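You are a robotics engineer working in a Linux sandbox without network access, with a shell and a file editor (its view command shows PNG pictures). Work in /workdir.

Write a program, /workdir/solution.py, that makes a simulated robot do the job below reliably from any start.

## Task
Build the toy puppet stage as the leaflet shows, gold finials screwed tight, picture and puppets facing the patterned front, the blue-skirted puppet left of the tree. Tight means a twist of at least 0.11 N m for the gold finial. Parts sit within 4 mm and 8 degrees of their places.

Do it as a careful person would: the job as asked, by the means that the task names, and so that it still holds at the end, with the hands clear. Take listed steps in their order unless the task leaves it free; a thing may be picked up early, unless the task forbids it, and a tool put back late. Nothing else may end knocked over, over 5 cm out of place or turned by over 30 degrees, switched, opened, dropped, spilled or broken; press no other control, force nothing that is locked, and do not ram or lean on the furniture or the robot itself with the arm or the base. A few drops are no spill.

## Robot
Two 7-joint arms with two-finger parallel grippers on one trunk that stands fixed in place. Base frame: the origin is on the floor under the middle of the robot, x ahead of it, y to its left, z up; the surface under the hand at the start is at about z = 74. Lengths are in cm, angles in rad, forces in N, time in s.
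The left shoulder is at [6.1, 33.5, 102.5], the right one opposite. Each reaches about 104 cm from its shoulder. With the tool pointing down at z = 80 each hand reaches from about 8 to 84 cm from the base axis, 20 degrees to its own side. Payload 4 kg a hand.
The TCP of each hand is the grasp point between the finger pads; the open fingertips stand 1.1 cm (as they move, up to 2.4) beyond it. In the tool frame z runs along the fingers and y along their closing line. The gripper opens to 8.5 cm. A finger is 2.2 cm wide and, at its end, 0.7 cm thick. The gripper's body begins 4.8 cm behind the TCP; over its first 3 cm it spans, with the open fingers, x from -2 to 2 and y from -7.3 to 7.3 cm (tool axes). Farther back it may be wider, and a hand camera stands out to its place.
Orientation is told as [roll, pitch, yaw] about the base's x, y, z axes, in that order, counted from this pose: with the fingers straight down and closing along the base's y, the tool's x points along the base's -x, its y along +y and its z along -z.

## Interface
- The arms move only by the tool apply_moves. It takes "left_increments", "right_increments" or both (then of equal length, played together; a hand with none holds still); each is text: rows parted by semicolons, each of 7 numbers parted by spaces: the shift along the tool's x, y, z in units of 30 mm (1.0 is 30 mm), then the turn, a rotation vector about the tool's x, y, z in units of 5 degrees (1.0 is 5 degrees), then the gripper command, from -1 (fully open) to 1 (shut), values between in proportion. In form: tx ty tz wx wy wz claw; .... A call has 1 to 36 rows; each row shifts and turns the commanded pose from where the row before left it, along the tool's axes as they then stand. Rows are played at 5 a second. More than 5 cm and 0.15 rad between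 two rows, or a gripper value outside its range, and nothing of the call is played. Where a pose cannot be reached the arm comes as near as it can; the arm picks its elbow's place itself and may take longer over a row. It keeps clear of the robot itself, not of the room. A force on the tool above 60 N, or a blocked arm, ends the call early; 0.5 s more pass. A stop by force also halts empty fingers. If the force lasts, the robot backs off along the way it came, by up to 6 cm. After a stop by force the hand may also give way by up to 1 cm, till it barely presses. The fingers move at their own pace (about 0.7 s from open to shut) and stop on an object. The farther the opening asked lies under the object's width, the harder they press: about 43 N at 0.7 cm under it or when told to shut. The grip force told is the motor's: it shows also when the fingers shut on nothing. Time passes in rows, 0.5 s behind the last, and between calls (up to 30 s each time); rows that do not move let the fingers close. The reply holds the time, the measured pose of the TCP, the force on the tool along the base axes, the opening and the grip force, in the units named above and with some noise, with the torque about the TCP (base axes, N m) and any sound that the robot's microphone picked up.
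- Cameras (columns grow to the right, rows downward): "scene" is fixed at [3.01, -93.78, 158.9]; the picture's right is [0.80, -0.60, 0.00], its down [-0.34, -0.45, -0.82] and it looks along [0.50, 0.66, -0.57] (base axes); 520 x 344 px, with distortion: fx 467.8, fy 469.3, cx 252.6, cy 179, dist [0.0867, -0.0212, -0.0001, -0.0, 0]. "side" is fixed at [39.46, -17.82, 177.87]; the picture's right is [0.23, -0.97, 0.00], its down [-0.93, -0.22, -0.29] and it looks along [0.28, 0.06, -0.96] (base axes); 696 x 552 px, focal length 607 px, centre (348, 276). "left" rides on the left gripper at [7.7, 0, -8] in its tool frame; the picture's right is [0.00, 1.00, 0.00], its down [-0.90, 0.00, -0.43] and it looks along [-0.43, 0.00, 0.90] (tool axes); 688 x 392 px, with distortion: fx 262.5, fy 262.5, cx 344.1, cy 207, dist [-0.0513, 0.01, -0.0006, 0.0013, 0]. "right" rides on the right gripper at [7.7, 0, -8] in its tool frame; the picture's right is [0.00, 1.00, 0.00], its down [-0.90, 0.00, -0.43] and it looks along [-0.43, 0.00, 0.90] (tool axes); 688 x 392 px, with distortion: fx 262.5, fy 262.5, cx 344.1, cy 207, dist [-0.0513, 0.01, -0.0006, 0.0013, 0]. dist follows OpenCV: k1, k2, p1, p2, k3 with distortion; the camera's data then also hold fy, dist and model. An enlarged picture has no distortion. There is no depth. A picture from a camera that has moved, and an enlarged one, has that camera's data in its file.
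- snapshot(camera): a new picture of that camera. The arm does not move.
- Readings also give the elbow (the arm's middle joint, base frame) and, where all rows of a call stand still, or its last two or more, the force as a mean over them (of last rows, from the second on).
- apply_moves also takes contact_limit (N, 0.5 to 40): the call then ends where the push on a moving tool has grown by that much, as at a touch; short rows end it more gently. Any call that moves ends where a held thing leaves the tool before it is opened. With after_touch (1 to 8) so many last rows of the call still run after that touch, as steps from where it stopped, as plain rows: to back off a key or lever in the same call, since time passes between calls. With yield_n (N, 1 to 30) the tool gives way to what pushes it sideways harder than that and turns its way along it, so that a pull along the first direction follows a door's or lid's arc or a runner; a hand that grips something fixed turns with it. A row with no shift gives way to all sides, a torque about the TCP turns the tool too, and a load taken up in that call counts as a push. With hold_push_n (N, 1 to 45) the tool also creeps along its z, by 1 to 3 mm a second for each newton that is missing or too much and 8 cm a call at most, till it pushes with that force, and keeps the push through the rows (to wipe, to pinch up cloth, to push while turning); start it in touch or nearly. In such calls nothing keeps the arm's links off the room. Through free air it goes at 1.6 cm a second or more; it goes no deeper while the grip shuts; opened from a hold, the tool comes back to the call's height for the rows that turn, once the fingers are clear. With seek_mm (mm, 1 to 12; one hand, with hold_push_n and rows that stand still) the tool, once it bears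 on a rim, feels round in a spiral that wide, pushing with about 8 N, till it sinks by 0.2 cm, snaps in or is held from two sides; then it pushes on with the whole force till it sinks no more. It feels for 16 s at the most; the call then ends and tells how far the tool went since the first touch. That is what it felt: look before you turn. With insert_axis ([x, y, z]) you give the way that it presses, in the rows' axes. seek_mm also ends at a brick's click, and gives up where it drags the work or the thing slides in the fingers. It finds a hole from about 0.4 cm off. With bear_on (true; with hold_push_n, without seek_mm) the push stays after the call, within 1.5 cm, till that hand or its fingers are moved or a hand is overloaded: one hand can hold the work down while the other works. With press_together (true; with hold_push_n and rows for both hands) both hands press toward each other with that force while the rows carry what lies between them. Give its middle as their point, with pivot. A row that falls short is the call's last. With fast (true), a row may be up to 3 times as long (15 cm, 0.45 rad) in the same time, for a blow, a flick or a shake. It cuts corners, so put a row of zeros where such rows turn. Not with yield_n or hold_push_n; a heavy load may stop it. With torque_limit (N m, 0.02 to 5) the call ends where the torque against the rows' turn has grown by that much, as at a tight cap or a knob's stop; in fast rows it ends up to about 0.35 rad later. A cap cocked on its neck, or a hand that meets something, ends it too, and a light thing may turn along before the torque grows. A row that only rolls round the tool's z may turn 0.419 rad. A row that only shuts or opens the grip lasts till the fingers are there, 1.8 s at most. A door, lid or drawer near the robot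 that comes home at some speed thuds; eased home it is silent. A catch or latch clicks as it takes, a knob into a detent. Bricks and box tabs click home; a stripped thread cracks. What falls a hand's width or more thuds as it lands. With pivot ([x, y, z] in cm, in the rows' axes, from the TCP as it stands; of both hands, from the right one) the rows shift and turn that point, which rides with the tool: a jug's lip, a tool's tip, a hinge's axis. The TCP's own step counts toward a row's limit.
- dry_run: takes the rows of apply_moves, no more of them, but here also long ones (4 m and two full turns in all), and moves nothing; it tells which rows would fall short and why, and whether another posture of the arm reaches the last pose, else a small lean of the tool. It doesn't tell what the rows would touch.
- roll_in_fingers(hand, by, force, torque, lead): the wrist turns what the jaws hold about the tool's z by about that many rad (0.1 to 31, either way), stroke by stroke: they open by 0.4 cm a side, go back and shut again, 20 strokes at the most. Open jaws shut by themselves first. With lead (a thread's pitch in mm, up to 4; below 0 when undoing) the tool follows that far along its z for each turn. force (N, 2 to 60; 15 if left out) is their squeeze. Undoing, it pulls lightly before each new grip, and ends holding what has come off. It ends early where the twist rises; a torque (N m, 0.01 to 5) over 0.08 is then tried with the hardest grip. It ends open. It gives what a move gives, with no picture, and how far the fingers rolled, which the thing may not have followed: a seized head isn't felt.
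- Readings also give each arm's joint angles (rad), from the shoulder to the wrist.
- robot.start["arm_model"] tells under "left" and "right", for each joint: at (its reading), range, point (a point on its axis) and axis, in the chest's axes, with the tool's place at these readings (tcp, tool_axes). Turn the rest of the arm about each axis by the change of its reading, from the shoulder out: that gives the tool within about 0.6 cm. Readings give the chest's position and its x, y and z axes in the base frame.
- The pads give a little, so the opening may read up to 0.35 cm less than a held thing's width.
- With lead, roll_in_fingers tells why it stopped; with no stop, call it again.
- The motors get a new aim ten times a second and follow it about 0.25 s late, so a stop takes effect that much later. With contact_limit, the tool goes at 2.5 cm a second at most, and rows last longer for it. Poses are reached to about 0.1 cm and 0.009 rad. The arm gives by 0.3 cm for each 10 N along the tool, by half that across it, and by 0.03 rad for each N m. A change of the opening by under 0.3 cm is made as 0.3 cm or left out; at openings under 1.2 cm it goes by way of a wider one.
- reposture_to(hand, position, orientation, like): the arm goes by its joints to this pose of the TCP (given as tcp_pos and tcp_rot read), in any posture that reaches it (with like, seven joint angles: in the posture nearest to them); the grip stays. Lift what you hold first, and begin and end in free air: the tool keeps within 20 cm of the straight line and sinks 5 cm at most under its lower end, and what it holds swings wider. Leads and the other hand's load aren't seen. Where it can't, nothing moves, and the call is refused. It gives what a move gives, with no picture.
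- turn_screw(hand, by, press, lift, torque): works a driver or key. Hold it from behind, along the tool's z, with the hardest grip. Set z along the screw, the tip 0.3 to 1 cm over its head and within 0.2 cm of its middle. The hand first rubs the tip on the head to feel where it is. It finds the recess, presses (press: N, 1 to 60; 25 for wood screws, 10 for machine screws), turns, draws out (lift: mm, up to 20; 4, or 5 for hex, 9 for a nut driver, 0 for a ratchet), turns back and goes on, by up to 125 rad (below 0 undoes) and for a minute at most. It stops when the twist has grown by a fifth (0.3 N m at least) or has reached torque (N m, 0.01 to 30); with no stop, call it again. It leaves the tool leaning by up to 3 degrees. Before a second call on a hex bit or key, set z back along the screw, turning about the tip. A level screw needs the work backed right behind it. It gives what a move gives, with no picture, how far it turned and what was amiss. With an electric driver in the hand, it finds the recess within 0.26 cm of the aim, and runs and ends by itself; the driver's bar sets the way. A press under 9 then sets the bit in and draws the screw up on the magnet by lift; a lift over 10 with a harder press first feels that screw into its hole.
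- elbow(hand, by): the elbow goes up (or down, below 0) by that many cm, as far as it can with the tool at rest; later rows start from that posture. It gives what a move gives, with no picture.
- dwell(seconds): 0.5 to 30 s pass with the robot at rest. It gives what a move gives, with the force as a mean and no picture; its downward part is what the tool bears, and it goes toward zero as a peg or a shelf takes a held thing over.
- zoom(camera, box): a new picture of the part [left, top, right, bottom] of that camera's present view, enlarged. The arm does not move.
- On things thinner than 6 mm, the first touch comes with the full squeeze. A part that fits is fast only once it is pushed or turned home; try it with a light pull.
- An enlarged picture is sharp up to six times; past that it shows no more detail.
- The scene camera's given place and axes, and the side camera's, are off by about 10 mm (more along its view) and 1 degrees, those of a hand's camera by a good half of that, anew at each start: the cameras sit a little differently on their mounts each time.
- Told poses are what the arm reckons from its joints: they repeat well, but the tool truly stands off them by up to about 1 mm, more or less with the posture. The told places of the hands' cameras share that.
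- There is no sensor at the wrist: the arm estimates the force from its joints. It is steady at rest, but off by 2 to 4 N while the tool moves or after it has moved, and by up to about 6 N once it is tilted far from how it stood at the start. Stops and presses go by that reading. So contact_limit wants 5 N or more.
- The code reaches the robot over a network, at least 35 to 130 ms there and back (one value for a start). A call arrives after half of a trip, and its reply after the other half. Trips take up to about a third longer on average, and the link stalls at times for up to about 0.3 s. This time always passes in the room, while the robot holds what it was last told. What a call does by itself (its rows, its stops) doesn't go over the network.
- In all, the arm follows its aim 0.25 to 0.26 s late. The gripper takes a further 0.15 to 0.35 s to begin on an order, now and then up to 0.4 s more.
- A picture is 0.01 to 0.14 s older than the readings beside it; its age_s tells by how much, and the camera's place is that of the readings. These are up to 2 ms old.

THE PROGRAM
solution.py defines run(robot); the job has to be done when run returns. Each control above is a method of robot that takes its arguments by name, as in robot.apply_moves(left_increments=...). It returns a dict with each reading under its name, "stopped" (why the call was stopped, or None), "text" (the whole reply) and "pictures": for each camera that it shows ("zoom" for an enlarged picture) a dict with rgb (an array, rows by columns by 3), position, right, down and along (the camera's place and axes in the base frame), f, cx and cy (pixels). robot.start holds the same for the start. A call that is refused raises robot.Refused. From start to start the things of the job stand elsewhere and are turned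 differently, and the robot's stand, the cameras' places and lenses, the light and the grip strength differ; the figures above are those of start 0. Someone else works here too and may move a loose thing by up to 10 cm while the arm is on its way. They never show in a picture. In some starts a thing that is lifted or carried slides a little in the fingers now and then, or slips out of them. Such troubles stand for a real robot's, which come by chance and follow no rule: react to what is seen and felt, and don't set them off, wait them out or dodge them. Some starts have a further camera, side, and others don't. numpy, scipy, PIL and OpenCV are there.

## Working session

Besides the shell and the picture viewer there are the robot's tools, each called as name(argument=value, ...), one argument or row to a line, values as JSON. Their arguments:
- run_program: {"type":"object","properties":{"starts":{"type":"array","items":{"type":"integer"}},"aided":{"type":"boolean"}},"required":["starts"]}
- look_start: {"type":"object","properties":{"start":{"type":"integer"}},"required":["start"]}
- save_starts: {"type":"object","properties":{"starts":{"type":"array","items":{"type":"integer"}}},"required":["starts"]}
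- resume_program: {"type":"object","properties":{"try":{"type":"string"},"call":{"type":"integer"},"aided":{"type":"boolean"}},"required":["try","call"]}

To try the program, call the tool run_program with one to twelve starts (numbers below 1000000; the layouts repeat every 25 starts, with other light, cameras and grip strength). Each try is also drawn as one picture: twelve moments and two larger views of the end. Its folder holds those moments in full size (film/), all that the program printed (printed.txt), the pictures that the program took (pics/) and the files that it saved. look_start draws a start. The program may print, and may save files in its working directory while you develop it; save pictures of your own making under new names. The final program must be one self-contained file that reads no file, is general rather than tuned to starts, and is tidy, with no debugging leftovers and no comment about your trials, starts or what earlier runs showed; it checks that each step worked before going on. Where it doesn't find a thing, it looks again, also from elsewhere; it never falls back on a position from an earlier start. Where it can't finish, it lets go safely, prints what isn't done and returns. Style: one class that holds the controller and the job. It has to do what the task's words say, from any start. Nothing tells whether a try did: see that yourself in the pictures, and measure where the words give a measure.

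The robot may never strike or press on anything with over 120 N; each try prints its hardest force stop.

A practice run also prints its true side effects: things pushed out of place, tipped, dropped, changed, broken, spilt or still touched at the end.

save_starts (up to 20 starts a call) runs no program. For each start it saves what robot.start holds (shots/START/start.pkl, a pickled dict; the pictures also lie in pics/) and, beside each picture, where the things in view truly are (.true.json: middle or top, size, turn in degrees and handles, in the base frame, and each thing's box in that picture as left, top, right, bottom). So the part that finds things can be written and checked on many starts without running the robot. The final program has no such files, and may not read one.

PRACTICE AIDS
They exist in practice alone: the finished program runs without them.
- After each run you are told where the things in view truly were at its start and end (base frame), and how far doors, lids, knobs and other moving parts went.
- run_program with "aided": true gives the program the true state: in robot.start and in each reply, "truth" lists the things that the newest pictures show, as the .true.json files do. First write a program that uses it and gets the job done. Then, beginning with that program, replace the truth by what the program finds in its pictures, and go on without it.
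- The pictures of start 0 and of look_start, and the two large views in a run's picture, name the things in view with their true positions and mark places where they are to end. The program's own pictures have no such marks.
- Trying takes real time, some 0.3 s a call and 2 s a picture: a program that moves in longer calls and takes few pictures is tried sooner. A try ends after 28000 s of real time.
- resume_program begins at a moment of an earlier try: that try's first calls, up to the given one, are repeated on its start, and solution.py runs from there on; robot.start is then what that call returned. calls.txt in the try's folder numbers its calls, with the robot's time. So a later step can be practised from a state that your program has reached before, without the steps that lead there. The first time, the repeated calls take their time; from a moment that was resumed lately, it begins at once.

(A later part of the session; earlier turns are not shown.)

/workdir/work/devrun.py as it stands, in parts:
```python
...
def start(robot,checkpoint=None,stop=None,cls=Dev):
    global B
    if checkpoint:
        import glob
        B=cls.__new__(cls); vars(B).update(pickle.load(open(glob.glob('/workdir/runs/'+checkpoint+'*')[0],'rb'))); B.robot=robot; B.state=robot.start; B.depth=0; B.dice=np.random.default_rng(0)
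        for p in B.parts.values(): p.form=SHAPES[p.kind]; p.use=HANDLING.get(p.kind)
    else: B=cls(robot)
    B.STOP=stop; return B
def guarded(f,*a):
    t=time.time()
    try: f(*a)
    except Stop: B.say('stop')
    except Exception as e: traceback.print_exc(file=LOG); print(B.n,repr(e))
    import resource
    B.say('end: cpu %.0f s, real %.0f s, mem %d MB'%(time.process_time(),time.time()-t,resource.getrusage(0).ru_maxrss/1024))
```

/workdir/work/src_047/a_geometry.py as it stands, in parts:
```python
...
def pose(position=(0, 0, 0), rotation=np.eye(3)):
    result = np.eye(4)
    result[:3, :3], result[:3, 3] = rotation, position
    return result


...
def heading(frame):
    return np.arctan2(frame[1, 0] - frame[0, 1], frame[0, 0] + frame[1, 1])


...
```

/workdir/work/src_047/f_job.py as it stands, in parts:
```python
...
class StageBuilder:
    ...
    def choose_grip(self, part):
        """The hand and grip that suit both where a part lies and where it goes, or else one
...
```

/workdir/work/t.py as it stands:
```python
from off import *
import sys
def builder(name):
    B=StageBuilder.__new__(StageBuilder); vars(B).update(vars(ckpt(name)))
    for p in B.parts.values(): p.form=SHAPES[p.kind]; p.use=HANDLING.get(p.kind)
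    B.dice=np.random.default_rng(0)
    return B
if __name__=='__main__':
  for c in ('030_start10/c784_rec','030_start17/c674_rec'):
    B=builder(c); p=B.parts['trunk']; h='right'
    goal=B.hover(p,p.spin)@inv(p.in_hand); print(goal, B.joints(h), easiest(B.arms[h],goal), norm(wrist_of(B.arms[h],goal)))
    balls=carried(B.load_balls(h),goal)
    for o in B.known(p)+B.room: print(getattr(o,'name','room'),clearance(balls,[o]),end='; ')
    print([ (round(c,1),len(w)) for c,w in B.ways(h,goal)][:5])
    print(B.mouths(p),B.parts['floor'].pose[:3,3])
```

run_program(
  starts=[537,524,525,526,527,528,529,530,531,532,533,534],
)

```text
start 537: the program ran to its end; ended at 1265 s after 910 calls; force stops 0; side effects: none; picture: runs/047_start537/film.png
truly, at the start (base frame, cm): stage floor middle [67.5, -11.0, 75.2], turned -99.0 degrees; grooved stage post middle [84.7, 24.5, 84.2], turned -86.0 degrees; black trestle middle [74.7, 23.8, 77.4], turned -86.0 degrees; grooved stage post middle [85.4, 14.5, 84.2], turned 94.0 degrees; black trestle middle [75.5, 13.8, 77.4], turned -86.0 degrees; painted backdrop middle [76.4, -47.5, 81.8], turned -93.0 degrees; carved gable middle [58.1, 2.7, 76.7], turned -122.0 degrees; green banana trunk middle [48.2, -36.2, 75.4], turned -117.0 degrees; blue-skirted little puppet middle [65.4, -54.9, 79.7], turned -93.0 degrees; leaf-shaped tree middle [66.2, -37.9, 80.0], turned -93.0 degrees; red-faced little puppet middle [65.7, -46.4, 79.7], turned -93.0 degrees; gold finial middle [62.2, 33.2, 75.5], turned -62.0 degrees; gold finial middle [59.9, 17.1, 75.5], turned -119.0 degrees; figure holder middle [70.5, -47.2, 75.1], turned -93.0 degrees
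truly, at the end (base frame, cm): stage floor middle [67.6, -11.0, 75.2], turned -99.0 degrees; grooved stage post middle [73.7, 0.7, 84.4], turned -104.0 degrees; black trestle middle [65.3, -1.2, 77.6], turned -99.0 degrees; grooved stage post middle [69.7, -24.0, 84.4], turned 77.0 degrees; black trestle middle [62.4, -19.5, 77.6], turned -99.0 degrees; painted backdrop middle [71.7, -11.7, 83.8], turned -99.0 degrees; carved gable middle [71.7, -11.7, 94.1], turned -99.0 degrees; green banana trunk middle [63.8, -10.2, 79.7], turned -99.0 degrees; blue-skirted little puppet middle [64.8, -4.7, 84.6], turned -101.0 degrees; leaf-shaped tree middle [63.9, -10.2, 84.9], turned -99.0 degrees; red-faced little puppet middle [62.9, -15.8, 84.6], turned -101.0 degrees; gold finial middle [73.8, 0.8, 94.4], turned -104.0 degrees; gold finial middle [69.7, -24.1, 94.4], turned -154.0 degrees; figure holder middle [70.5, -47.2, 75.1], turned -93.0 degrees
The stage is built.

start 524: the program ran to its end; ended at 1378 s after 919 calls; force stops 0; side effects: none; picture: runs/047_start524/film.png
truly, at the start (base frame, cm): stage floor middle [67.5, -11.0, 75.2], turned -99.0 degrees; grooved stage post middle [77.0, 19.7, 84.2], turned -128.0 degrees; black trestle middle [69.1, 25.8, 77.4], turned -128.0 degrees; grooved stage post middle [70.9, 11.8, 84.2], turned 52.0 degrees; black trestle middle [63.0, 17.9, 77.4], turned -128.0 degrees; painted backdrop middle [71.0, -48.2, 81.8], turned -100.0 degrees; carved gable middle [55.6, 1.5, 76.7], turned -85.0 degrees; green banana trunk middle [48.4, -30.4, 75.4], turned -94.0 degrees; blue-skirted little puppet middle [59.2, -54.3, 79.7], turned -100.0 degrees; leaf-shaped tree middle [61.9,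 -37.5, 80.0], turned -100.0 degrees; red-faced little puppet middle [60.5, -45.9, 79.7], turned -100.0 degrees; gold finial middle [55.7, 32.6, 75.5], turned -77.0 degrees; gold finial middle [57.2, 26.1, 75.5], turned -118.0 degrees; figure holder middle [65.1, -47.2, 75.1], turned -100.0 degrees; post holder middle [69.6, 19.1, 75.1], turned -128.0 degrees
truly, at the end (base frame, cm): stage floor middle [67.5, -11.0, 75.2], turned -99.0 degrees; grooved stage post middle [73.7, 0.6, 84.4], turned -103.0 degrees; black trestle middle [65.3, -1.3, 77.6], turned -99.0 degrees; grooved stage post middle [69.7, -24.0, 84.4], turned 77.0 degrees; black trestle middle [62.3, -19.5, 77.6], turned -99.0 degrees; painted backdrop middle [71.7, -11.7, 83.8], turned -99.0 degrees; carved gable middle [71.7, -11.7, 94.1], turned -99.0 degrees; green banana trunk middle [63.8, -10.4, 79.7], turned -99.0 degrees; blue-skirted little puppet middle [64.8, -4.9, 84.6], turned -99.0 degrees; leaf-shaped tree middle [63.8, -10.4, 84.9], turned -99.0 degrees; red-faced little puppet middle [62.9, -15.9, 84.6], turned -102.0 degrees; gold finial middle [73.7, 0.7, 94.4], turned -129.0 degrees; gold finial middle [69.6, -24.1, 94.4], turned -138.0 degrees; figure holder middle [65.1, -47.2, 75.1], turned -99.0 degrees; post holder middle [69.6, 19.1, 75.1], turned -128.0 degrees
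The stage is built.

start 525: the program ran to its end; ended at 1307 s after 907 calls; force stops 0; side effects: none; picture: runs/047_start525/film.png
truly, at the start (base frame, cm): stage floor middle [67.5, -11.0, 75.2], turned -99.0 degrees; grooved stage post middle [82.1, 26.4, 84.2], turned -86.0 degrees; black trestle middle [72.1, 25.8, 77.4], turned -86.0 degrees; grooved stage post middle [82.7, 16.4, 84.2], turned 94.0 degrees; black trestle middle [72.7, 15.8, 77.4], turned -86.0 degrees; painted backdrop middle [73.1, -47.1, 81.8], turned -101.0 degrees; carved gable middle [54.9, -4.1, 76.7], turned -99.0 degrees; green banana trunk middle [49.6, -32.6, 75.4], turned -107.0 degrees; blue-skirted little puppet middle [61.1, -52.9, 79.7], turned -101.0 degrees; leaf-shaped tree middle [64.4, -36.2, 80.0], turned -101.0 degrees; red-faced little puppet middle [62.6, -44.5, 79.7], turned -101.0 degrees; gold finial middle [54.9, 29.1, 75.5], turned -133.0 degrees; gold finial middle [60.1, 14.7, 75.5], turned -102.0 degrees; figure holder middle [67.2, -45.9, 75.1], turned -101.0 degrees
truly, at the end (base frame, cm): stage floor middle [67.5, -11.0, 75.2], turned -99.0 degrees; grooved stage post middle [73.7, 0.6, 84.4], turned -104.0 degrees; black trestle middle [65.3, -1.3, 77.6], turned -100.0 degrees; grooved stage post middle [69.6, -24.0, 84.4], turned 77.0 degrees; black trestle middle [62.2, -19.5, 77.6], turned -100.0 degrees; painted backdrop middle [71.7, -11.8, 83.8], turned -99.0 degrees; carved gable middle [71.7, -11.7, 94.1], turned -99.0 degrees; green banana trunk middle [63.8, -10.4, 79.7], turned -100.0 degrees; blue-skirted little puppet middle [64.8, -4.9, 84.6], turned -99.0 degrees; leaf-shaped tree middle [63.8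, -10.3, 84.9], turned -100.0 degrees; red-faced little puppet middle [62.8, -15.9, 84.6], turned -101.0 degrees; gold finial middle [73.8, 0.7, 94.4], turned -130.0 degrees; gold finial middle [69.6, -24.1, 94.4], turned -169.0 degrees; figure holder middle [67.2, -45.9, 75.1], turned -101.0 degrees; post holder middle [76.9, 21.1, 75.1], turned -86.0 degrees
The stage is built.

start 526: the program ran to its end; ended at 1313 s after 894 calls; force stops 0; side effects: none; picture: runs/047_start526/film.png
truly, at the start (base frame, cm): stage floor middle [67.5, -11.0, 75.2], turned -99.0 degrees; grooved stage post middle [83.2, 17.2, 84.2], turned -119.0 degrees; black trestle middle [74.4, 22.1, 77.4], turned -119.0 degrees; grooved stage post middle [78.3, 8.5, 84.2], turned 61.0 degrees; black trestle middle [69.6, 13.4, 77.4], turned -119.0 degrees; painted backdrop middle [68.0, -43.5, 81.8], turned -92.0 degrees; carved gable middle [56.1, -4.7, 76.7], turned -106.0 degrees; green banana trunk middle [47.4, -32.0, 75.4], turned -102.0 degrees; blue-skirted little puppet middle [57.0, -51.1, 79.7], turned -92.0 degrees; leaf-shaped tree middle [57.7, -34.1, 80.0], turned -92.0 degrees; red-faced little puppet middle [57.3, -42.6, 79.7], turned -92.0 degrees; gold finial middle [67.6, 27.5, 75.5], turned -78.0 degrees; gold finial middle [56.5, 21.8, 75.5], turned -81.0 degrees; post holder middle [75.9, 15.5, 75.1], turned -119.0 degrees
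truly, at the end (base frame, cm): stage floor middle [67.6, -10.9, 75.2], turned -99.0 degrees; grooved stage post middle [73.7, 0.7, 84.5], turned -103.0 degrees; black trestle middle [65.3, -1.2, 77.6], turned -99.0 degrees; grooved stage post middle [69.7, -24.0, 84.4], turned 77.0 degrees; black trestle middle [62.4, -19.5, 77.6], turned -99.0 degrees; painted backdrop middle [71.7, -11.6, 83.8], turned -99.0 degrees; carved gable middle [71.7, -11.6, 94.1], turned -99.0 degrees; green banana trunk middle [63.9, -10.2, 79.7], turned -99.0 degrees; blue-skirted little puppet middle [64.9, -4.7, 84.6], turned -99.0 degrees; leaf-shaped tree middle [63.9, -10.2, 84.9], turned -99.0 degrees; red-faced little puppet middle [63.0, -15.7, 84.6], turned -101.0 degrees; gold finial middle [73.8, 0.9, 94.4], turned -111.0 degrees; gold finial middle [69.7, -24.1, 94.4], turned -147.0 degrees; figure holder middle [62.0, -43.3, 75.1], turned -92.0 degrees
The stage is built.

start 527: the program ran to its end; ended at 1211 s after 879 calls; force stops 0; side effects: none; picture: runs/047_start527/film.png
truly, at the start (base frame, cm): stage floor middle [67.5, -11.0, 75.2], turned -99.0 degrees; grooved stage post middle [82.8, 21.0, 84.2], turned -104.0 degrees; black trestle middle [73.1, 23.5, 77.4], turned -104.0 degrees; grooved stage post middle [80.3, 11.3, 84.2], turned 76.0 degrees; black trestle middle [70.7, 13.8, 77.4], turned -104.0 degrees; painted backdrop middle [70.7, -47.9, 81.8], turned -102.0 degrees; carved gable middle [52.7, -5.1, 76.7], turned -99.0 degrees; green banana trunk middle [47.5, -32.6, 75.4], turned -107.0 degrees; blue-skirted little puppet middle [58.6, -53.5, 79.7], turned -102.0 degrees; leaf-shaped tree middle [62.1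, -36.8, 80.0], turned -102.0 degrees; red-faced little puppet middle [60.3, -45.1, 79.7], turned -102.0 degrees; gold finial middle [61.9, 26.4, 75.5], turned -77.0 degrees; gold finial middle [54.9, 23.7, 75.5], turned -93.0 degrees; figure holder middle [64.8, -46.6, 75.1], turned -102.0 degrees
truly, at the end (base frame, cm): stage floor middle [67.6, -10.9, 75.2], turned -99.0 degrees; grooved stage post middle [73.7, 0.8, 84.5], turned -103.0 degrees; black trestle middle [65.3, -1.1, 77.6], turned -99.0 degrees; grooved stage post middle [69.8, -23.9, 84.4], turned 77.0 degrees; black trestle middle [62.4, -19.4, 77.6], turned -99.0 degrees; painted backdrop middle [71.8, -11.6, 83.8], turned -99.0 degrees; carved gable middle [71.7, -11.6, 94.1], turned -99.0 degrees; green banana trunk middle [63.9, -10.2, 79.7], turned -99.0 degrees; blue-skirted little puppet middle [64.8, -4.6, 84.6], turned -101.0 degrees; leaf-shaped tree middle [63.9, -10.1, 84.9], turned -99.0 degrees; red-faced little puppet middle [63.0, -15.7, 84.6], turned -100.0 degrees; gold finial middle [73.8, 0.9, 94.4], turned -108.0 degrees; gold finial middle [69.7, -24.0, 94.4], turned -137.0 degrees; figure holder middle [64.8, -46.6, 75.1], turned -102.0 degrees
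The stage is built.

start 528: the program ran to its end; ended at 1351 s after 939 calls; force stops 0; side effects: none; picture: runs/047_start528/film.png
truly, at the start (base frame, cm): stage floor middle [67.5, -11.0, 75.2], turned -99.0 degrees; grooved stage post middle [80.1, 28.9, 84.2], turned -74.0 degrees; black trestle middle [70.4, 26.1, 77.4], turned -74.0 degrees; grooved stage post middle [82.8, 19.3, 84.2], turned 106.0 degrees; black trestle middle [73.2, 16.5, 77.4], turned -74.0 degrees; painted backdrop middle [73.3, -47.1, 81.8], turned -89.0 degrees; carved gable middle [59.6, 0.3, 76.7], turned -117.0 degrees; green banana trunk middle [48.4, -30.2, 75.4], turned -100.0 degrees; blue-skirted little puppet middle [62.8, -55.2, 79.7], turned -89.0 degrees; leaf-shaped tree middle [62.5, -38.2, 80.0], turned -89.0 degrees; red-faced little puppet middle [62.6, -46.7, 79.7], turned -89.0 degrees; gold finial middle [57.1, 13.1, 75.5], turned -127.0 degrees; gold finial middle [55.3, 25.4, 75.5], turned -66.0 degrees; post holder middle [76.1, 22.6, 75.1], turned -74.0 degrees; figure holder middle [67.4, -47.1, 75.1], turned -89.0 degrees
truly, at the end (base frame, cm): stage floor middle [67.6, -11.0, 75.2], turned -99.0 degrees; grooved stage post middle [73.7, 0.7, 84.4], turned -103.0 degrees; black trestle middle [65.3, -1.3, 77.6], turned -99.0 degrees; grooved stage post middle [69.7, -24.0, 84.4], turned 77.0 degrees; black trestle middle [62.4, -19.5, 77.6], turned -99.0 degrees; painted backdrop middle [71.7, -11.7, 83.8], turned -99.0 degrees; carved gable middle [71.7, -11.7, 94.1], turned -99.0 degrees; green banana trunk middle [63.9, -10.3, 79.7], turned -99.0 degrees; blue-skirted little puppet middle [64.9, -4.8, 84.6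], turned -100.0 degrees; leaf-shaped tree middle [63.9, -10.3, 84.9], turned -99.0 degrees; red-faced little puppet middle [62.9, -15.8, 84.6], turned -101.0 degrees; gold finial middle [69.7, -24.1, 94.4], turned 31.0 degrees; gold finial middle [73.7, 0.8, 94.4], turned -14.0 degrees; figure holder middle [67.3, -47.2, 75.1], turned -89.0 degrees; post holder middle [76.1, 22.6, 75.1], turned -74.0 degrees
The stage is built.

start 529: the program ran to its end; ended at 1334 s after 1005 calls; force stops 0; side effects: none; picture: runs/047_start529/film.png
truly, at the start (base frame, cm): stage floor middle [67.5, -11.0, 75.2], turned -99.0 degrees; grooved stage post middle [82.9, 22.1, 84.2], turned -81.0 degrees; black trestle middle [73.0, 20.5, 77.4], turned -81.0 degrees; grooved stage post middle [84.5, 12.2, 84.2], turned 99.0 degrees; black trestle middle [74.7, 10.6, 77.4], turned -81.0 degrees; painted backdrop middle [67.7, -46.8, 81.8], turned -86.0 degrees; carved gable middle [54.7, -2.7, 76.7], turned -119.0 degrees; green banana trunk middle [47.4, -32.0, 75.4], turned -102.0 degrees; blue-skirted little puppet middle [57.6, -55.5, 79.7], turned -86.0 degrees; leaf-shaped tree middle [56.4, -38.5, 80.0], turned -86.0 degrees; red-faced little puppet middle [57.0, -47.0, 79.7], turned -86.0 degrees; gold finial middle [69.2, 28.8, 75.5], turned -122.0 degrees; gold finial middle [53.2, 16.4, 75.5], turned -124.0 degrees; figure holder middle [61.8, -47.2, 75.1], turned -86.0 degrees
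truly, at the end (base frame, cm): stage floor middle [67.5, -11.1, 75.2], turned -99.0 degrees; grooved stage post middle [73.7, 0.5, 84.5], turned -103.0 degrees; black trestle middle [65.3, -1.3, 77.6], turned -99.0 degrees; grooved stage post middle [69.7, -24.0, 84.5], turned 77.0 degrees; black trestle middle [62.3, -19.6, 77.6], turned -99.0 degrees; painted backdrop middle [71.7, -11.7, 83.8], turned -99.0 degrees; carved gable middle [71.7, -11.7, 94.1], turned -99.0 degrees; green banana trunk middle [63.8, -10.4, 79.7], turned -99.0 degrees; blue-skirted little puppet middle [64.8, -4.8, 84.6], turned -101.0 degrees; leaf-shaped tree middle [63.9, -10.4, 84.9], turned -100.0 degrees; red-faced little puppet middle [62.9, -15.9, 84.6], turned -101.0 degrees; gold finial middle [73.7, 0.6, 94.4], turned -176.0 degrees; gold finial middle [69.6, -24.1, 94.4], turned 14.0 degrees; figure holder middle [61.8, -47.2, 75.1], turned -86.0 degrees
The stage is built.

start 530: the program ran to its end; ended at 1198 s after 902 calls; force stops 0; side effects: none; picture: runs/047_start530/film.png
truly, at the start (base frame, cm): stage floor middle [67.5, -11.0, 75.2], turned -99.0 degrees; grooved stage post middle [80.5, 20.1, 84.2], turned -116.0 degrees; black trestle middle [71.5, 24.5, 77.4], turned -116.0 degrees; grooved stage post middle [76.1, 11.1, 84.2], turned 64.0 degrees; black trestle middle [67.1, 15.5, 77.4], turned -116.0 degrees; painted backdrop middle [68.3, -44.6, 81.8], turned -103.0 degrees; carved gable middle [53.4, -4.9, 76.7], turned -98.0 degrees; green banana trunk middle [47.4, -32.0, 75.4], turned -102.0 degrees; blue-skirted little puppet middle [56.2, -50.0, 79.7], turned -103.0 degrees; leaf-shaped tree middle [60.0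, -33.4, 80.0], turned -103.0 degrees; red-faced little puppet middle [58.0, -41.7, 79.7], turned -103.0 degrees; gold finial middle [57.7, 30.2, 75.5], turned -91.0 degrees; gold finial middle [51.8, 13.7, 75.5], turned -66.0 degrees; post holder middle [73.4, 18.0, 75.1], turned -116.0 degrees
truly, at the end (base frame, cm): stage floor middle [67.6, -11.1, 75.2], turned -100.0 degrees; grooved stage post middle [73.8, 0.5, 84.5], turned -103.0 degrees; black trestle middle [65.3, -1.4, 77.6], turned -99.0 degrees; grooved stage post middle [69.6, -24.1, 84.5], turned 77.0 degrees; black trestle middle [62.3, -19.6, 77.6], turned -99.0 degrees; painted backdrop middle [71.7, -11.8, 83.8], turned -99.0 degrees; carved gable middle [71.7, -11.8, 94.1], turned -99.0 degrees; green banana trunk middle [63.8, -10.5, 79.7], turned -99.0 degrees; blue-skirted little puppet middle [64.9, -5.0, 84.6], turned -100.0 degrees; leaf-shaped tree middle [63.9, -10.5, 84.9], turned -100.0 degrees; red-faced little puppet middle [62.9, -16.0, 84.6], turned -102.0 degrees; gold finial middle [73.8, 0.6, 94.4], turned 172.0 degrees; gold finial middle [69.6, -24.2, 94.4], turned -50.0 degrees; figure holder middle [62.5, -43.2, 75.1], turned -103.0 degrees
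truly, parts that move: desk fan vanes turns from 0 (shut) to 180 (open) degrees: 0 at the start, 0 to 0 on the way, 0 at the end
The stage is built.

start 531: the program ran to its end; ended at 1347 s after 934 calls; force stops 0; side effects: none; picture: runs/047_start531/film.png
truly, at the start (base frame, cm): stage floor middle [67.5, -11.0, 75.2], turned -99.0 degrees; grooved stage post middle [75.1, 16.8, 84.2], turned -124.0 degrees; black trestle middle [66.9, 22.5, 77.4], turned -124.0 degrees; grooved stage post middle [69.5, 8.6, 84.2], turned 56.0 degrees; black trestle middle [61.2, 14.2, 77.4], turned -124.0 degrees; painted backdrop middle [70.6, -47.9, 81.8], turned -92.0 degrees; carved gable middle [56.6, -6.8, 76.7], turned -101.0 degrees; green banana trunk middle [48.7, -32.3, 75.4], turned -107.0 degrees; blue-skirted little puppet middle [59.7, -55.5, 79.7], turned -92.0 degrees; leaf-shaped tree middle [60.2, -38.5, 80.0], turned -92.0 degrees; red-faced little puppet middle [59.9, -47.0, 79.7], turned -92.0 degrees; gold finial middle [56.6, 31.2, 75.5], turned -85.0 degrees; gold finial middle [55.2, 23.2, 75.5], turned -67.0 degrees; post holder middle [67.8, 15.8, 75.1], turned -124.0 degrees; figure holder middle [64.7, -47.7, 75.1], turned -92.0 degrees
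truly, at the end (base frame, cm): stage floor middle [67.6, -11.0, 75.2], turned -99.0 degrees; grooved stage post middle [73.7, 0.7, 84.4], turned -103.0 degrees; black trestle middle [65.3, -1.2, 77.6], turned -99.0 degrees; grooved stage post middle [69.7, -24.0, 84.4], turned 77.0 degrees; black trestle middle [62.3, -19.5, 77.6], turned -99.0 degrees; painted backdrop middle [71.7, -11.7, 83.8], turned -99.0 degrees; carved gable middle [71.6, -11.7, 94.1], turned -99.0 degrees; green banana trunk middle [63.8, -10.2, 79.7], turned -99.0 degrees; blue-skirted little puppet middle [64.8, -4.7, 84.6], turned -100.0 degrees; leaf-shaped tree middle [63.8, -10.2, 84.9], turned -99.0 degrees; red-faced little puppet middle [62.9, -15.8, 84.6], turned -101.0 degrees; gold finial middle [73.8, 0.8, 94.4], turned -84.0 degrees; gold finial middle [69.7, -24.1, 94.4], turned -92.0 degrees; figure holder middle [64.6, -47.6, 75.1], turned -92.0 degrees; post holder middle [67.8, 15.8, 75.1], turned -124.0 degrees
the right finial is not where it was
The stage is built.

start 532: the program ran to its end; ended at 1243 s after 889 calls; force stops 0; side effects: none; picture: runs/047_start532/film.png
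truly, at the start (base frame, cm): stage floor middle [67.5, -11.0, 75.2], turned -99.0 degrees; grooved stage post middle [80.2, 21.0, 84.2], turned -93.0 degrees; black trestle middle [70.2, 21.4, 77.4], turned -93.0 degrees; grooved stage post middle [79.7, 11.0, 84.2], turned 87.0 degrees; black trestle middle [69.7, 11.4, 77.4], turned -93.0 degrees; painted backdrop middle [71.6, -44.4, 81.8], turned -77.0 degrees; carved gable middle [55.4, -4.9, 76.7], turned -102.0 degrees; green banana trunk middle [47.6, -29.6, 75.4], turned -104.0 degrees; blue-skirted little puppet middle [63.0, -54.6, 79.7], turned -77.0 degrees; leaf-shaped tree middle [59.1, -38.1, 80.0], turned -77.0 degrees; red-faced little puppet middle [61.0, -46.4, 79.7], turned -77.0 degrees; gold finial middle [63.4, 30.7, 75.5], turned -80.0 degrees; gold finial middle [59.3, 24.1, 75.5], turned -92.0 degrees; post holder middle [74.4, 16.2, 75.1], turned -93.0 degrees
truly, at the end (base frame, cm): stage floor middle [67.6, -11.0, 75.2], turned -99.0 degrees; grooved stage post middle [73.7, 0.6, 84.5], turned -103.0 degrees; black trestle middle [65.3, -1.3, 77.6], turned -99.0 degrees; grooved stage post middle [69.7, -24.0, 84.5], turned 77.0 degrees; black trestle middle [62.3, -19.5, 77.6], turned -99.0 degrees; painted backdrop middle [71.7, -11.7, 83.8], turned -99.0 degrees; carved gable middle [71.7, -11.7, 94.1], turned -99.0 degrees; green banana trunk middle [63.8, -10.3, 79.7], turned -99.0 degrees; blue-skirted little puppet middle [64.8, -4.7, 84.6], turned -100.0 degrees; leaf-shaped tree middle [63.8, -10.2, 84.9], turned -100.0 degrees; red-faced little puppet middle [62.9, -15.8, 84.6], turned -100.0 degrees; gold finial middle [73.7, 0.7, 94.4], turned 168.0 degrees;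 gold finial middle [69.7, -24.1, 94.4], turned -97.0 degrees; figure holder middle [65.7, -45.8, 75.1], turned -77.0 degrees
The stage is built.

start 533: the program ran to its end; ended at 90 s after 124 calls; force stops 0; side effects: none; picture: runs/047_start533/film.png
truly, at the start (base frame, cm): stage floor middle [67.5, -11.0, 75.2], turned -99.0 degrees; grooved stage post middle [78.5, 23.2, 84.2], turned -65.0 degrees; black trestle middle [69.4, 19.0, 77.4], turned -65.0 degrees; grooved stage post middle [82.6, 14.1, 84.2], turned 115.0 degrees; black trestle middle [73.5, 9.9, 77.4], turned -65.0 degrees; painted backdrop middle [67.2, -39.4, 81.8], turned -99.0 degrees; carved gable middle [55.0, -4.4, 76.7], turned -118.0 degrees; green banana trunk middle [47.4, -32.0, 75.4], turned -102.0 degrees; blue-skirted little puppet middle [55.5, -45.7, 79.7], turned -99.0 degrees; leaf-shaped tree middle [57.9, -28.9, 80.0], turned -99.0 degrees; red-faced little puppet middle [56.6, -37.3, 79.7], turned -99.0 degrees; gold finial middle [64.0, 31.4, 75.5], turned -87.0 degrees; gold finial middle [61.9, 25.0, 75.5], turned -109.0 degrees; figure holder middle [61.3, -38.5, 75.1], turned -99.0 degrees; post holder middle [75.5, 16.3, 75.1], turned -65.0 degrees
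truly, at the end (base frame, cm): stage floor middle [67.5, -11.0, 75.2], turned -99.0 degrees; grooved stage post middle [78.5, 23.2, 84.2], turned -65.0 degrees; black trestle middle [69.4, 19.0, 77.4], turned -65.0 degrees; grooved stage post middle [82.6, 14.1, 84.2], turned 115.0 degrees; black trestle middle [73.5, 9.9, 77.4], turned -65.0 degrees; painted backdrop middle [67.2, -39.4, 81.8], turned -99.0 degrees; carved gable middle [55.0, -4.4, 76.7], turned -118.0 degrees; green banana trunk middle [47.4, -32.0, 75.4], turned -102.0 degrees; blue-skirted little puppet middle [55.5, -45.7, 79.7], turned -99.0 degrees; leaf-shaped tree middle [57.9, -28.9, 80.0], turned -99.0 degrees; red-faced little puppet middle [56.6, -37.3, 79.7], turned -99.0 degrees; gold finial middle [64.0, 31.4, 75.5], turned -87.0 degrees; gold finial middle [61.9, 25.0, 75.5], turned -109.0 degrees; figure holder middle [61.3, -38.5, 75.1], turned -99.0 degrees
no grip suits the right post
no grip suits the right post
no grip suits the right post
no grip suits the right post
no grip suits the right post
Not done: right post, left post, backdrop, gable, right finial, left finial, right trestle, left trestle, trunk, tree, blue puppet, red puppet

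start 534: the program ran to its end; ended at 1274 s after 876 calls; force stops 0; side effects: none; picture: runs/047_start534/film.png
truly, at the start (base frame, cm): stage floor middle [67.5, -11.0, 75.2], turned -99.0 degrees; grooved stage post middle [82.6, 22.0, 84.2], turned -79.0 degrees; black trestle middle [72.8, 20.1, 77.4], turned -79.0 degrees; grooved stage post middle [84.5, 12.2, 84.2], turned 101.0 degrees; black trestle middle [74.7, 10.3, 77.4], turned -79.0 degrees; painted backdrop middle [71.7, -46.7, 81.8], turned -81.0 degrees; carved gable middle [56.3, -6.6, 76.7], turned -85.0 degrees; green banana trunk middle [48.1, -30.0, 75.4], turned -106.0 degrees; blue-skirted little puppet middle [62.4, -56.2, 79.7], turned -81.0 degrees; leaf-shaped tree middle [59.8, -39.4, 80.0], turned -81.0 degrees; red-faced little puppet middle [61.0, -47.8, 79.7], turned -81.0 degrees; gold finial middle [70.2, 29.8, 75.5], turned -115.0 degrees; gold finial middle [54.3, 17.4, 75.5], turned -132.0 degrees; figure holder middle [65.8, -47.6, 75.1], turned -81.0 degrees
truly, at the end (base frame, cm): stage floor middle [67.6, -11.1, 75.2], turned -100.0 degrees; grooved stage post middle [73.8, 0.5, 84.4], turned -101.0 degrees; black trestle middle [65.4, -1.4, 77.6], turned -100.0 degrees; grooved stage post middle [69.7, -24.1, 84.4], turned 77.0 degrees; black trestle middle [62.3, -19.6, 77.6], turned -100.0 degrees; painted backdrop middle [71.7, -11.8, 83.8], turned -99.0 degrees; carved gable middle [71.7, -11.7, 94.1], turned -99.0 degrees; green banana trunk middle [63.9, -10.4, 79.7], turned -100.0 degrees; blue-skirted little puppet middle [64.9, -4.9, 84.6], turned -99.0 degrees; leaf-shaped tree middle [63.9, -10.4, 84.9], turned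 -100.0 degrees; red-faced little puppet middle [62.9, -15.9, 84.6], turned -100.0 degrees; gold finial middle [73.8, 0.6, 94.4], turned -129.0 degrees; gold finial middle [69.6, -24.2, 94.4], turned 18.0 degrees; figure holder middle [65.8, -47.6, 75.1], turned -81.0 degrees
The stage is built.
```

View /workdir/runs/047_start533/film.png

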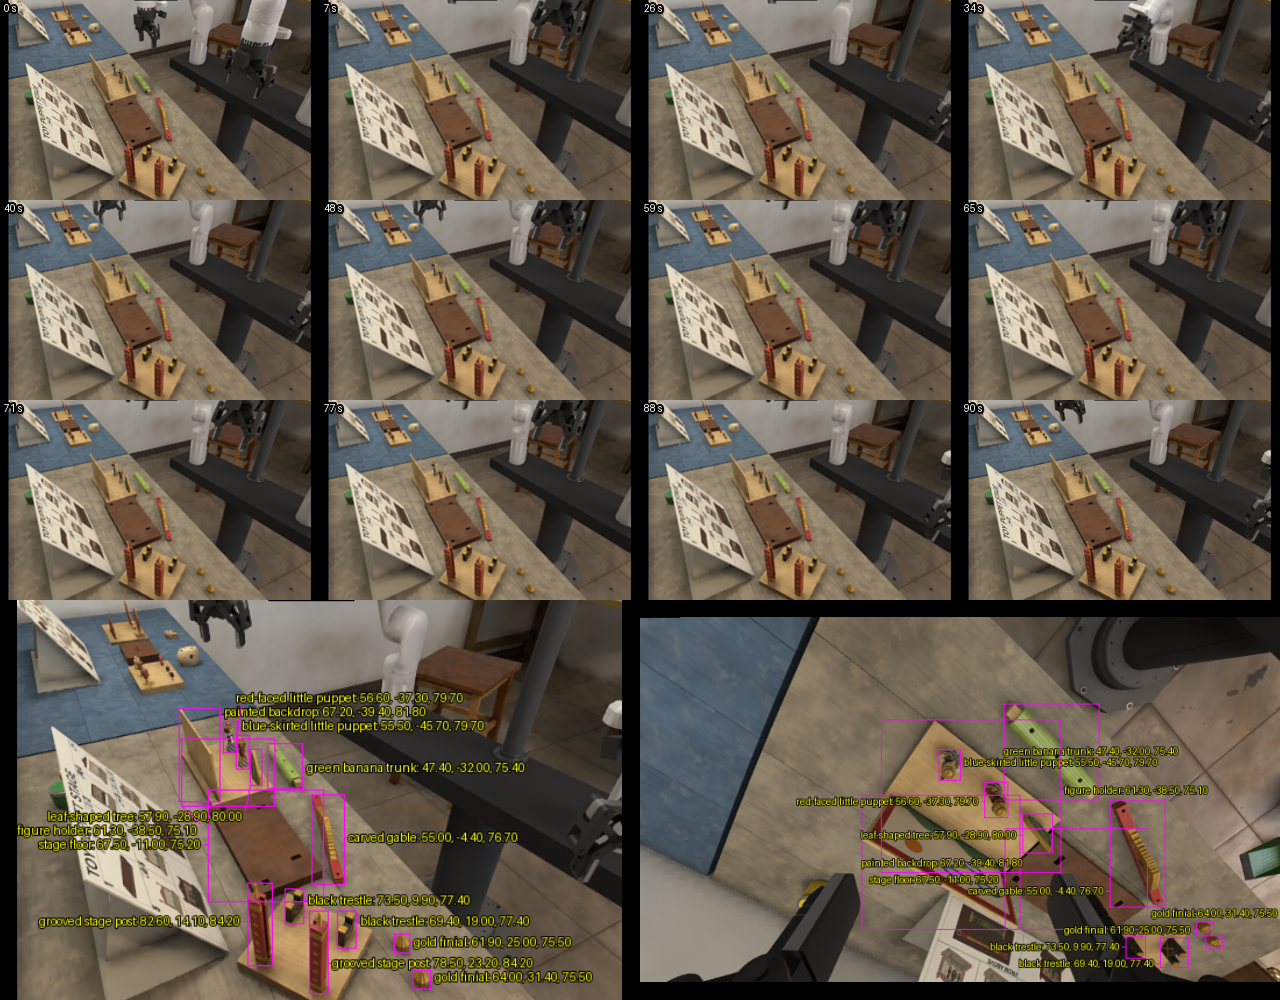

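```bash
cd /workdir/runs/047_start533; ls; ls pics | head -70; head -60 calls.txt | cut -c1-200
```

```text
calls.txt
film
film.png
pics
printed.txt
solution.py
000_left.json
000_left.png
000_right.json
000_right.png
000_scene.json
000_scene.png
000_side.json
000_side.png
003_zoom.json
003_zoom.png
004_zoom.json
004_zoom.png
005_zoom.json
005_zoom.png
007_zoom.json
007_zoom.png
008_zoom.json
008_zoom.png
009_zoom.json
009_zoom.png
011_zoom.json
011_zoom.png
015_zoom.json
015_zoom.png
018_zoom.json
018_zoom.png
022_zoom.json
022_zoom.png
025_zoom.json
025_zoom.png
027_zoom.json
027_zoom.png
033_zoom.json
033_zoom.png
034_zoom.json
034_zoom.png
035_zoom.json
035_zoom.png
037_zoom.json
037_zoom.png
038_zoom.json
038_zoom.png
039_zoom.json
039_zoom.png
040_zoom.json
040_zoom.png
042_zoom.json
042_zoom.png
043_zoom.json
043_zoom.png
044_zoom.json
044_zoom.png
045_zoom.json
045_zoom.png
046_zoom.json
046_zoom.png
047_zoom.json
047_zoom.png
048_zoom.json
048_zoom.png
049_zoom.json
049_zoom.png
051_zoom.json
051_zoom.png
054_zoom.json
054_zoom.png
055_zoom.json
055_zoom.png
056_zoom.json
056_zoom.png
1 2.0 s apply_moves
2 4.3 s apply_moves
3 4.4 s zoom
4 4.5 s zoom
5 7.3 s zoom
6 7.4 s zoom
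7 7.5 s zoom
8 7.6 s zoom
9 10.0 s apply_moves
10 10.1 s zoom
11 11.9 s elbow
12 17.1 s apply_moves
13 17.2 s zoom
14 18.9 s elbow
15 21.9 s apply_moves
16 22.0 s zoom
17 25.9 s apply_moves
18 28.2 s apply_moves
19 28.3 s zoom
20 33.7 s apply_moves
21 33.8 s zoom
22 36.8 s apply_moves
23 36.9 s zoom
24 40.4 s apply_moves
25 47.9 s apply_moves
26 51.0 s apply_moves
27 51.1 s zoom
28 51.2 s zoom
29 52.9 s zoom
30 53.0 s zoom
31 55.8 s zoom
32 55.9 s zoom
33 59.5 s zoom
34 59.6 s zoom
35 61.4 s zoom
36 61.5 s zoom
37 63.5 s zoom
38 63.6 s zoom
39 64.2 s zoom
40 64.3 s zoom
41 64.9 s zoom
42 65.0 s zoom
43 66.6 s apply_moves
44 67.6 s apply_moves
45 67.7 s zoom
46 67.8 s zoom
47 67.9 s zoom
48 68.0 s zoom
49 68.1 s zoom
50 68.2 s zoom
51 68.3 s zoom
52 68.4 s zoom
53 68.5 s zoom
54 68.7 s zoom
55 68.8 s zoom
56 68.9 s zoom
57 69.0 s zoom
58 69.1 s zoom
59 69.3 s zoom
60 69.3 s zoom
```

```bash
cd /workdir; cat > solution.py <<'E'
import sys; sys.path.insert(0,'/workdir/work')
from devrun import *
def run(robot):
    b=start(robot,stop='install right post')
    guarded(b.build)
E
```

```text
(no output)
```

run_program(
  starts=[533,558,583,608],
  aided=true,
)

```text
start 533: the program ran to its end; ended at 68 s after 42 calls; force stops 0; side effects: none; picture: runs/048_start533/film.png
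truly, at the start (base frame, cm): stage floor middle [67.5, -11.0, 75.2], turned -99.0 degrees; grooved stage post middle [78.5, 23.2, 84.2], turned -65.0 degrees; black trestle middle [69.4, 19.0, 77.4], turned -65.0 degrees; grooved stage post middle [82.6, 14.1, 84.2], turned 115.0 degrees; black trestle middle [73.5, 9.9, 77.4], turned -65.0 degrees; painted backdrop middle [67.2, -39.4, 81.8], turned -99.0 degrees; carved gable middle [55.0, -4.4, 76.7], turned -118.0 degrees; green banana trunk middle [47.4, -32.0, 75.4], turned -102.0 degrees; blue-skirted little puppet middle [55.5, -45.7, 79.7], turned -99.0 degrees; leaf-shaped tree middle [57.9, -28.9, 80.0], turned -99.0 degrees; red-faced little puppet middle [56.6, -37.3, 79.7], turned -99.0 degrees; gold finial middle [64.0, 31.4, 75.5], turned -87.0 degrees; gold finial middle [61.9, 25.0, 75.5], turned -109.0 degrees; figure holder middle [61.3, -38.5, 75.1], turned -99.0 degrees; post holder middle [75.5, 16.3, 75.1], turned -65.0 degrees
truly, at the end (base frame, cm): stage floor middle [67.5, -11.0, 75.2], turned -99.0 degrees; grooved stage post middle [78.5, 23.2, 84.2], turned -65.0 degrees; black trestle middle [69.4, 19.0, 77.4], turned -65.0 degrees; grooved stage post middle [82.6, 14.1, 84.2], turned 115.0 degrees; black trestle middle [73.5, 9.9, 77.4], turned -65.0 degrees; painted backdrop middle [67.2, -39.4, 81.8], turned -99.0 degrees; carved gable middle [55.0, -4.4, 76.7], turned -118.0 degrees; green banana trunk middle [47.4, -32.0, 75.4], turned -102.0 degrees; blue-skirted little puppet middle [55.5, -45.7, 79.7], turned -99.0 degrees; leaf-shaped tree middle [57.9, -28.9, 80.0], turned -99.0 degrees; red-faced little puppet middle [56.6, -37.3, 79.7], turned -99.0 degrees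; gold finial middle [64.0, 31.4, 75.5], turned -87.0 degrees; gold finial middle [61.9, 25.0, 75.5], turned -109.0 degrees; figure holder middle [61.3, -38.5, 75.1], turned -99.0 degrees

start 558: the program ran to its end; ended at 66 s after 41 calls; force stops 0; side effects: none; picture: runs/048_start558/film.png
truly, at the start (base frame, cm): stage floor middle [67.5, -11.0, 75.2], turned -99.0 degrees; grooved stage post middle [78.5, 23.2, 84.2], turned -65.0 degrees; black trestle middle [69.4, 19.0, 77.4], turned -65.0 degrees; grooved stage post middle [82.6, 14.1, 84.2], turned 115.0 degrees; black trestle middle [73.5, 9.9, 77.4], turned -65.0 degrees; painted backdrop middle [67.2, -39.4, 81.8], turned -99.0 degrees; carved gable middle [55.0, -4.4, 76.7], turned -118.0 degrees; green banana trunk middle [47.4, -32.0, 75.4], turned -102.0 degrees; blue-skirted little puppet middle [55.5, -45.7, 79.7], turned -99.0 degrees; leaf-shaped tree middle [57.9, -28.9, 80.0], turned -99.0 degrees; red-faced little puppet middle [56.6, -37.3, 79.7], turned -99.0 degrees; gold finial middle [64.0, 31.4, 75.5], turned -87.0 degrees; gold finial middle [61.9, 25.0, 75.5], turned -109.0 degrees; figure holder middle [61.3, -38.5, 75.1], turned -99.0 degrees; post holder middle [75.5, 16.3, 75.1], turned -65.0 degrees
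truly, at the end (base frame, cm): stage floor middle [67.5, -11.0, 75.2], turned -99.0 degrees; grooved stage post middle [78.5, 23.2, 84.2], turned -65.0 degrees; black trestle middle [69.4, 19.0, 77.4], turned -65.0 degrees; grooved stage post middle [82.6, 14.1, 84.2], turned 115.0 degrees; black trestle middle [73.5, 9.9, 77.4], turned -65.0 degrees; painted backdrop middle [67.2, -39.4, 81.8], turned -99.0 degrees; carved gable middle [55.0, -4.4, 76.7], turned -118.0 degrees; green banana trunk middle [47.4, -32.0, 75.4], turned -102.0 degrees; blue-skirted little puppet middle [55.5, -45.7, 79.7], turned -99.0 degrees; leaf-shaped tree middle [57.9, -28.9, 80.0], turned -99.0 degrees; red-faced little puppet middle [56.6, -37.3, 79.7], turned -99.0 degrees; gold finial middle [64.0, 31.4, 75.5], turned -87.0 degrees; gold finial middle [61.9, 25.0, 75.5], turned -109.0 degrees; figure holder middle [61.3, -38.5, 75.1], turned -99.0 degrees

start 583: the program ran to its end; ended at 99 s after 53 calls; force stops 0; side effects: none; picture: runs/048_start583/film.png
truly, at the start (base frame, cm): stage floor middle [67.5, -11.0, 75.2], turned -99.0 degrees; grooved stage post middle [78.5, 23.2, 84.2], turned -65.0 degrees; black trestle middle [69.4, 19.0, 77.4], turned -65.0 degrees; grooved stage post middle [82.6, 14.1, 84.2], turned 115.0 degrees; black trestle middle [73.5, 9.9, 77.4], turned -65.0 degrees; painted backdrop middle [67.2, -39.4, 81.8], turned -99.0 degrees; carved gable middle [55.0, -4.4, 76.7], turned -118.0 degrees; green banana trunk middle [47.4, -32.0, 75.4], turned -102.0 degrees; blue-skirted little puppet middle [55.5, -45.7, 79.7], turned -99.0 degrees; leaf-shaped tree middle [57.9, -28.9, 80.0], turned -99.0 degrees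; red-faced little puppet middle [56.6, -37.3, 79.7], turned -99.0 degrees; gold finial middle [64.0, 31.4, 75.5], turned -87.0 degrees; gold finial middle [61.9, 25.0, 75.5], turned -109.0 degrees; figure holder middle [61.3, -38.5, 75.1], turned -99.0 degrees; post holder middle [75.5, 16.3, 75.1], turned -65.0 degrees
truly, at the end (base frame, cm): stage floor middle [67.5, -11.0, 75.2], turned -99.0 degrees; grooved stage post middle [78.5, 23.2, 84.2], turned -65.0 degrees; black trestle middle [69.4, 19.0, 77.4], turned -65.0 degrees; grooved stage post middle [82.6, 14.1, 84.2], turned 115.0 degrees; black trestle middle [73.5, 9.9, 77.4], turned -65.0 degrees; painted backdrop middle [67.2, -39.4, 81.8], turned -99.0 degrees; carved gable middle [55.0, -4.4, 76.7], turned -118.0 degrees; green banana trunk middle [47.4, -32.0, 75.4], turned -102.0 degrees; blue-skirted little puppet middle [55.5, -45.7, 79.7], turned -99.0 degrees; leaf-shaped tree middle [57.9, -28.9, 80.0], turned -99.0 degrees; red-faced little puppet middle [56.6, -37.3, 79.7], turned -99.0 degrees; gold finial middle [64.0, 31.4, 75.5], turned -87.0 degrees; gold finial middle [61.9, 25.0, 75.5], turned -109.0 degrees; figure holder middle [61.3, -38.5, 75.1], turned -99.0 degrees

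start 608: the program ran to its end; ended at 68 s after 42 calls; force stops 0; side effects: none; picture: runs/048_start608/film.png
truly, at the start (base frame, cm): stage floor middle [67.5, -11.0, 75.2], turned -99.0 degrees; grooved stage post middle [78.5, 23.2, 84.2], turned -65.0 degrees; black trestle middle [69.4, 19.0, 77.4], turned -65.0 degrees; grooved stage post middle [82.6, 14.1, 84.2], turned 115.0 degrees; black trestle middle [73.5, 9.9, 77.4], turned -65.0 degrees; painted backdrop middle [67.2, -39.4, 81.8], turned -99.0 degrees; carved gable middle [55.0, -4.4, 76.7], turned -118.0 degrees; green banana trunk middle [47.4, -32.0, 75.4], turned -102.0 degrees; blue-skirted little puppet middle [55.5, -45.7, 79.7], turned -99.0 degrees; leaf-shaped tree middle [57.9, -28.9, 80.0], turned -99.0 degrees; red-faced little puppet middle [56.6, -37.3, 79.7], turned -99.0 degrees; gold finial middle [64.0, 31.4, 75.5], turned -87.0 degrees; gold finial middle [61.9, 25.0, 75.5], turned -109.0 degrees; figure holder middle [61.3, -38.5, 75.1], turned -99.0 degrees
truly, at the end (base frame, cm): stage floor middle [67.5, -11.0, 75.2], turned -99.0 degrees; grooved stage post middle [78.5, 23.2, 84.2], turned -65.0 degrees; black trestle middle [69.4, 19.0, 77.4], turned -65.0 degrees; grooved stage post middle [82.6, 14.1, 84.2], turned 115.0 degrees; black trestle middle [73.5, 9.9, 77.4], turned -65.0 degrees; painted backdrop middle [67.2, -39.4, 81.8], turned -99.0 degrees; carved gable middle [55.0, -4.4, 76.7], turned -118.0 degrees; green banana trunk middle [47.4, -32.0, 75.4], turned -102.0 degrees; blue-skirted little puppet middle [55.5, -45.7, 79.7], turned -99.0 degrees; leaf-shaped tree middle [57.9, -28.9, 80.0], turned -99.0 degrees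; red-faced little puppet middle [56.6, -37.3, 79.7], turned -99.0 degrees; gold finial middle [64.0, 31.4, 75.5], turned -87.0 degrees; gold finial middle [61.9, 25.0, 75.5], turned -109.0 degrees; figure holder middle [61.3, -38.5, 75.1], turned -99.0 degrees
```

```bash
cd /workdir/work; export OMP_NUM_THREADS=1 OPENBLAS_NUM_THREADS=1; grep -v "^ *[0-9]* *[0-9.]* *park" ../runs/048_start533/log.txt | cut -c1-220; cat > t18.py <<'E'
from t import *
for s in (533,558,583,608):
    B=builder('048_start%d/c0*_install'%s); p=B.parts['right post']
    print(s,'leaflet',B.parts['leaflet'].pose[:3,3].round(1),np.degrees(heading(B.parts['leaflet'].pose)).round(1),'post',p.pose[:3,3].round(2),np.degrees(heading(p.pose)).round(1),'table',B.table, B.arms['left'].shoulder, B.arms['left'].reach)
    try: r=B.choose_grip(p); print(r.hand,r.cost,r.grip.pose[:3,3],r.grip.pose[:3,2])
    except RuntimeError as e: print(e)
E
python t18.py
```

```text
  0    0.0  find 
  4    4.3   search floor
  4    4.3    guesses floor 1.66 0.77 (67.6 -11.0 171) | 1.32 0.58 (68.0 -7.9 171) | 1.25 0.55 (67.1 -14.0 -9)
  6    4.3    fit/confirm floor: fit 0.79 seen 278 moved [ 0.08  0.   -0.01] [ 0. -0.  0.] err [ 0.13  0.03 -0.01] yaw -0 tilt 0/0
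 24   40.9  fit/calibrate floor: fit 0.88 seen 1082 moved [-0.12 -0.03  0.01] [ 0.   0.  -0.3] err [ 0.01 -0.01  0.  ] yaw -0 tilt 0/0
 24   40.9  fit/calibrate floor: fit 0.88 seen 1082 moved [ 0. -0. -0.] [0. 0. 0.] err [ 0.02 -0.01 -0.  ] yaw -0 tilt 0/0
 24   40.9  find 
 28   51.7   search leaflet
 28   51.7    guesses leaflet 1.19 0.71 (83.0 -12.2 -9) | 0.69 0.35 (86.1 5.8 -10) | 0.45 0.20 (85.5 -33.5 55)
 30   51.7    fit/confirm leaflet: fit 0.64 seen 332 moved [ 0.1   0.09 -0.01] [-0.   0.  -0.4] (no truth)
 30   51.7   search figure holder
 30   51.7    guesses figure holder 1.34 0.63 (61.1 -38.5 -9) | 1.14 0.59 (77.3 12.1 -156) | 0.91 0.37 (75.4 16.2 23)
 32   51.7    fit/confirm figure holder: fit 0.47 seen 74 moved [ 0.18  0.1  -0.01] [-0.   0.  -0.2] err [-0.03  0.44 -0.02] yaw 0 tilt 0/0
 32   51.7   search gable
 32   51.7    guesses gable 1.50 0.79 (55.0 -4.4 -28) | 0.98 0.54 (57.0 -0.6 -28) | 0.32 0.19 (62.2 26.3 -16)
 34   51.7    fit/confirm gable: fit 0.82 seen 163 moved [-0.    0.01 -0.  ] [-0.  -0.   0.1] err [ 0.    0.05 -0.01] yaw 0 tilt 0/0
 34   51.7   search post holder
 34   51.7    guesses post holder 1.56 0.76 (75.6 16.3 -156) | 1.29 0.58 (75.8 16.8 -66) | 0.88 0.34 (77.2 17.0 -177)
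 36   51.7    fit/confirm post holder: fit 0.57 seen 103 moved [0.11 0.28 0.  ] [-0.   0.   0.1] (no truth)
 36   51.7   search trunk
 36   51.7    guesses trunk 1.67 0.83 (47.3 -32.0 -12) | 1.04 0.50 (47.9 -29.1 -13) | 0.33 0.23 (39.5 -42.4 -51)
 38   51.7    fit/confirm trunk: fit 0.85 seen 96 moved [ 0.03  0.01 -0.  ] [ 0. -0.  0.] err [-0.11 -0.   -0.01] yaw -0 tilt 0/0
 38   51.7   search right finial
 38   51.7    guesses right finial 1.60 0.81 (61.9 25.0 -127) | 1.57 0.81 (64.1 31.4 -168) | 0.78 0.51 (92.3 -54.9 -124)
 40   51.7    fit/confirm right finial: fit 0.76 seen 17 moved [ 0.05  0.08 -0.  ] [ 0.   0.  -0.3] err [ 0.05  0.13 -0.06] yaw 72 tilt 0/0
 40   51.7   search left finial
 40   51.7    guesses left finial 1.59 0.80 (61.9 25.0 157) | 1.57 0.81 (64.1 31.4 -168) | 0.78 0.51 (92.3 -54.9 -169)
 42   51.7    fit/confirm left finial: fit 0.78 seen 17 moved [ 0.03  0.11 -0.  ] [-0.   0.  -0.9] err [ 0.14  0.09 -0.06] yaw 8 tilt 0/0
 42   51.7  stop
 42   51.7  end: cpu 20 s, real 96 s, mem 239 MB
533 leaflet [ 83.1 -12.1  73.5] -9.3 post [82.7  14.09 76.19] 24.5 table 73.9939807530876 [  6.01  33.01 102.49] 73.00604561174698
no grip suits the right post
558 leaflet [ 83.1 -12.1  73.5] -9.1 post [82.72 14.12 76.18] 24.6 table 73.98653733961764 [  6.    32.98 102.47] 73.02006844603861
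no grip suits the right post
583 leaflet [ 83.2 -12.   73.4] -9.1 post [82.86 14.26 76.06] 24.6 table 73.8693926133102 [  6.    33.01 102.49] 73.0141889707172
no grip suits the right post
608 leaflet [ 83.  -12.1  73.5] -9.1 post [82.7  14.07 76.14] 24.4 table 73.94553055740418 [  6.    32.99 102.47] 73.01207465026208
no grip suits the right post
```

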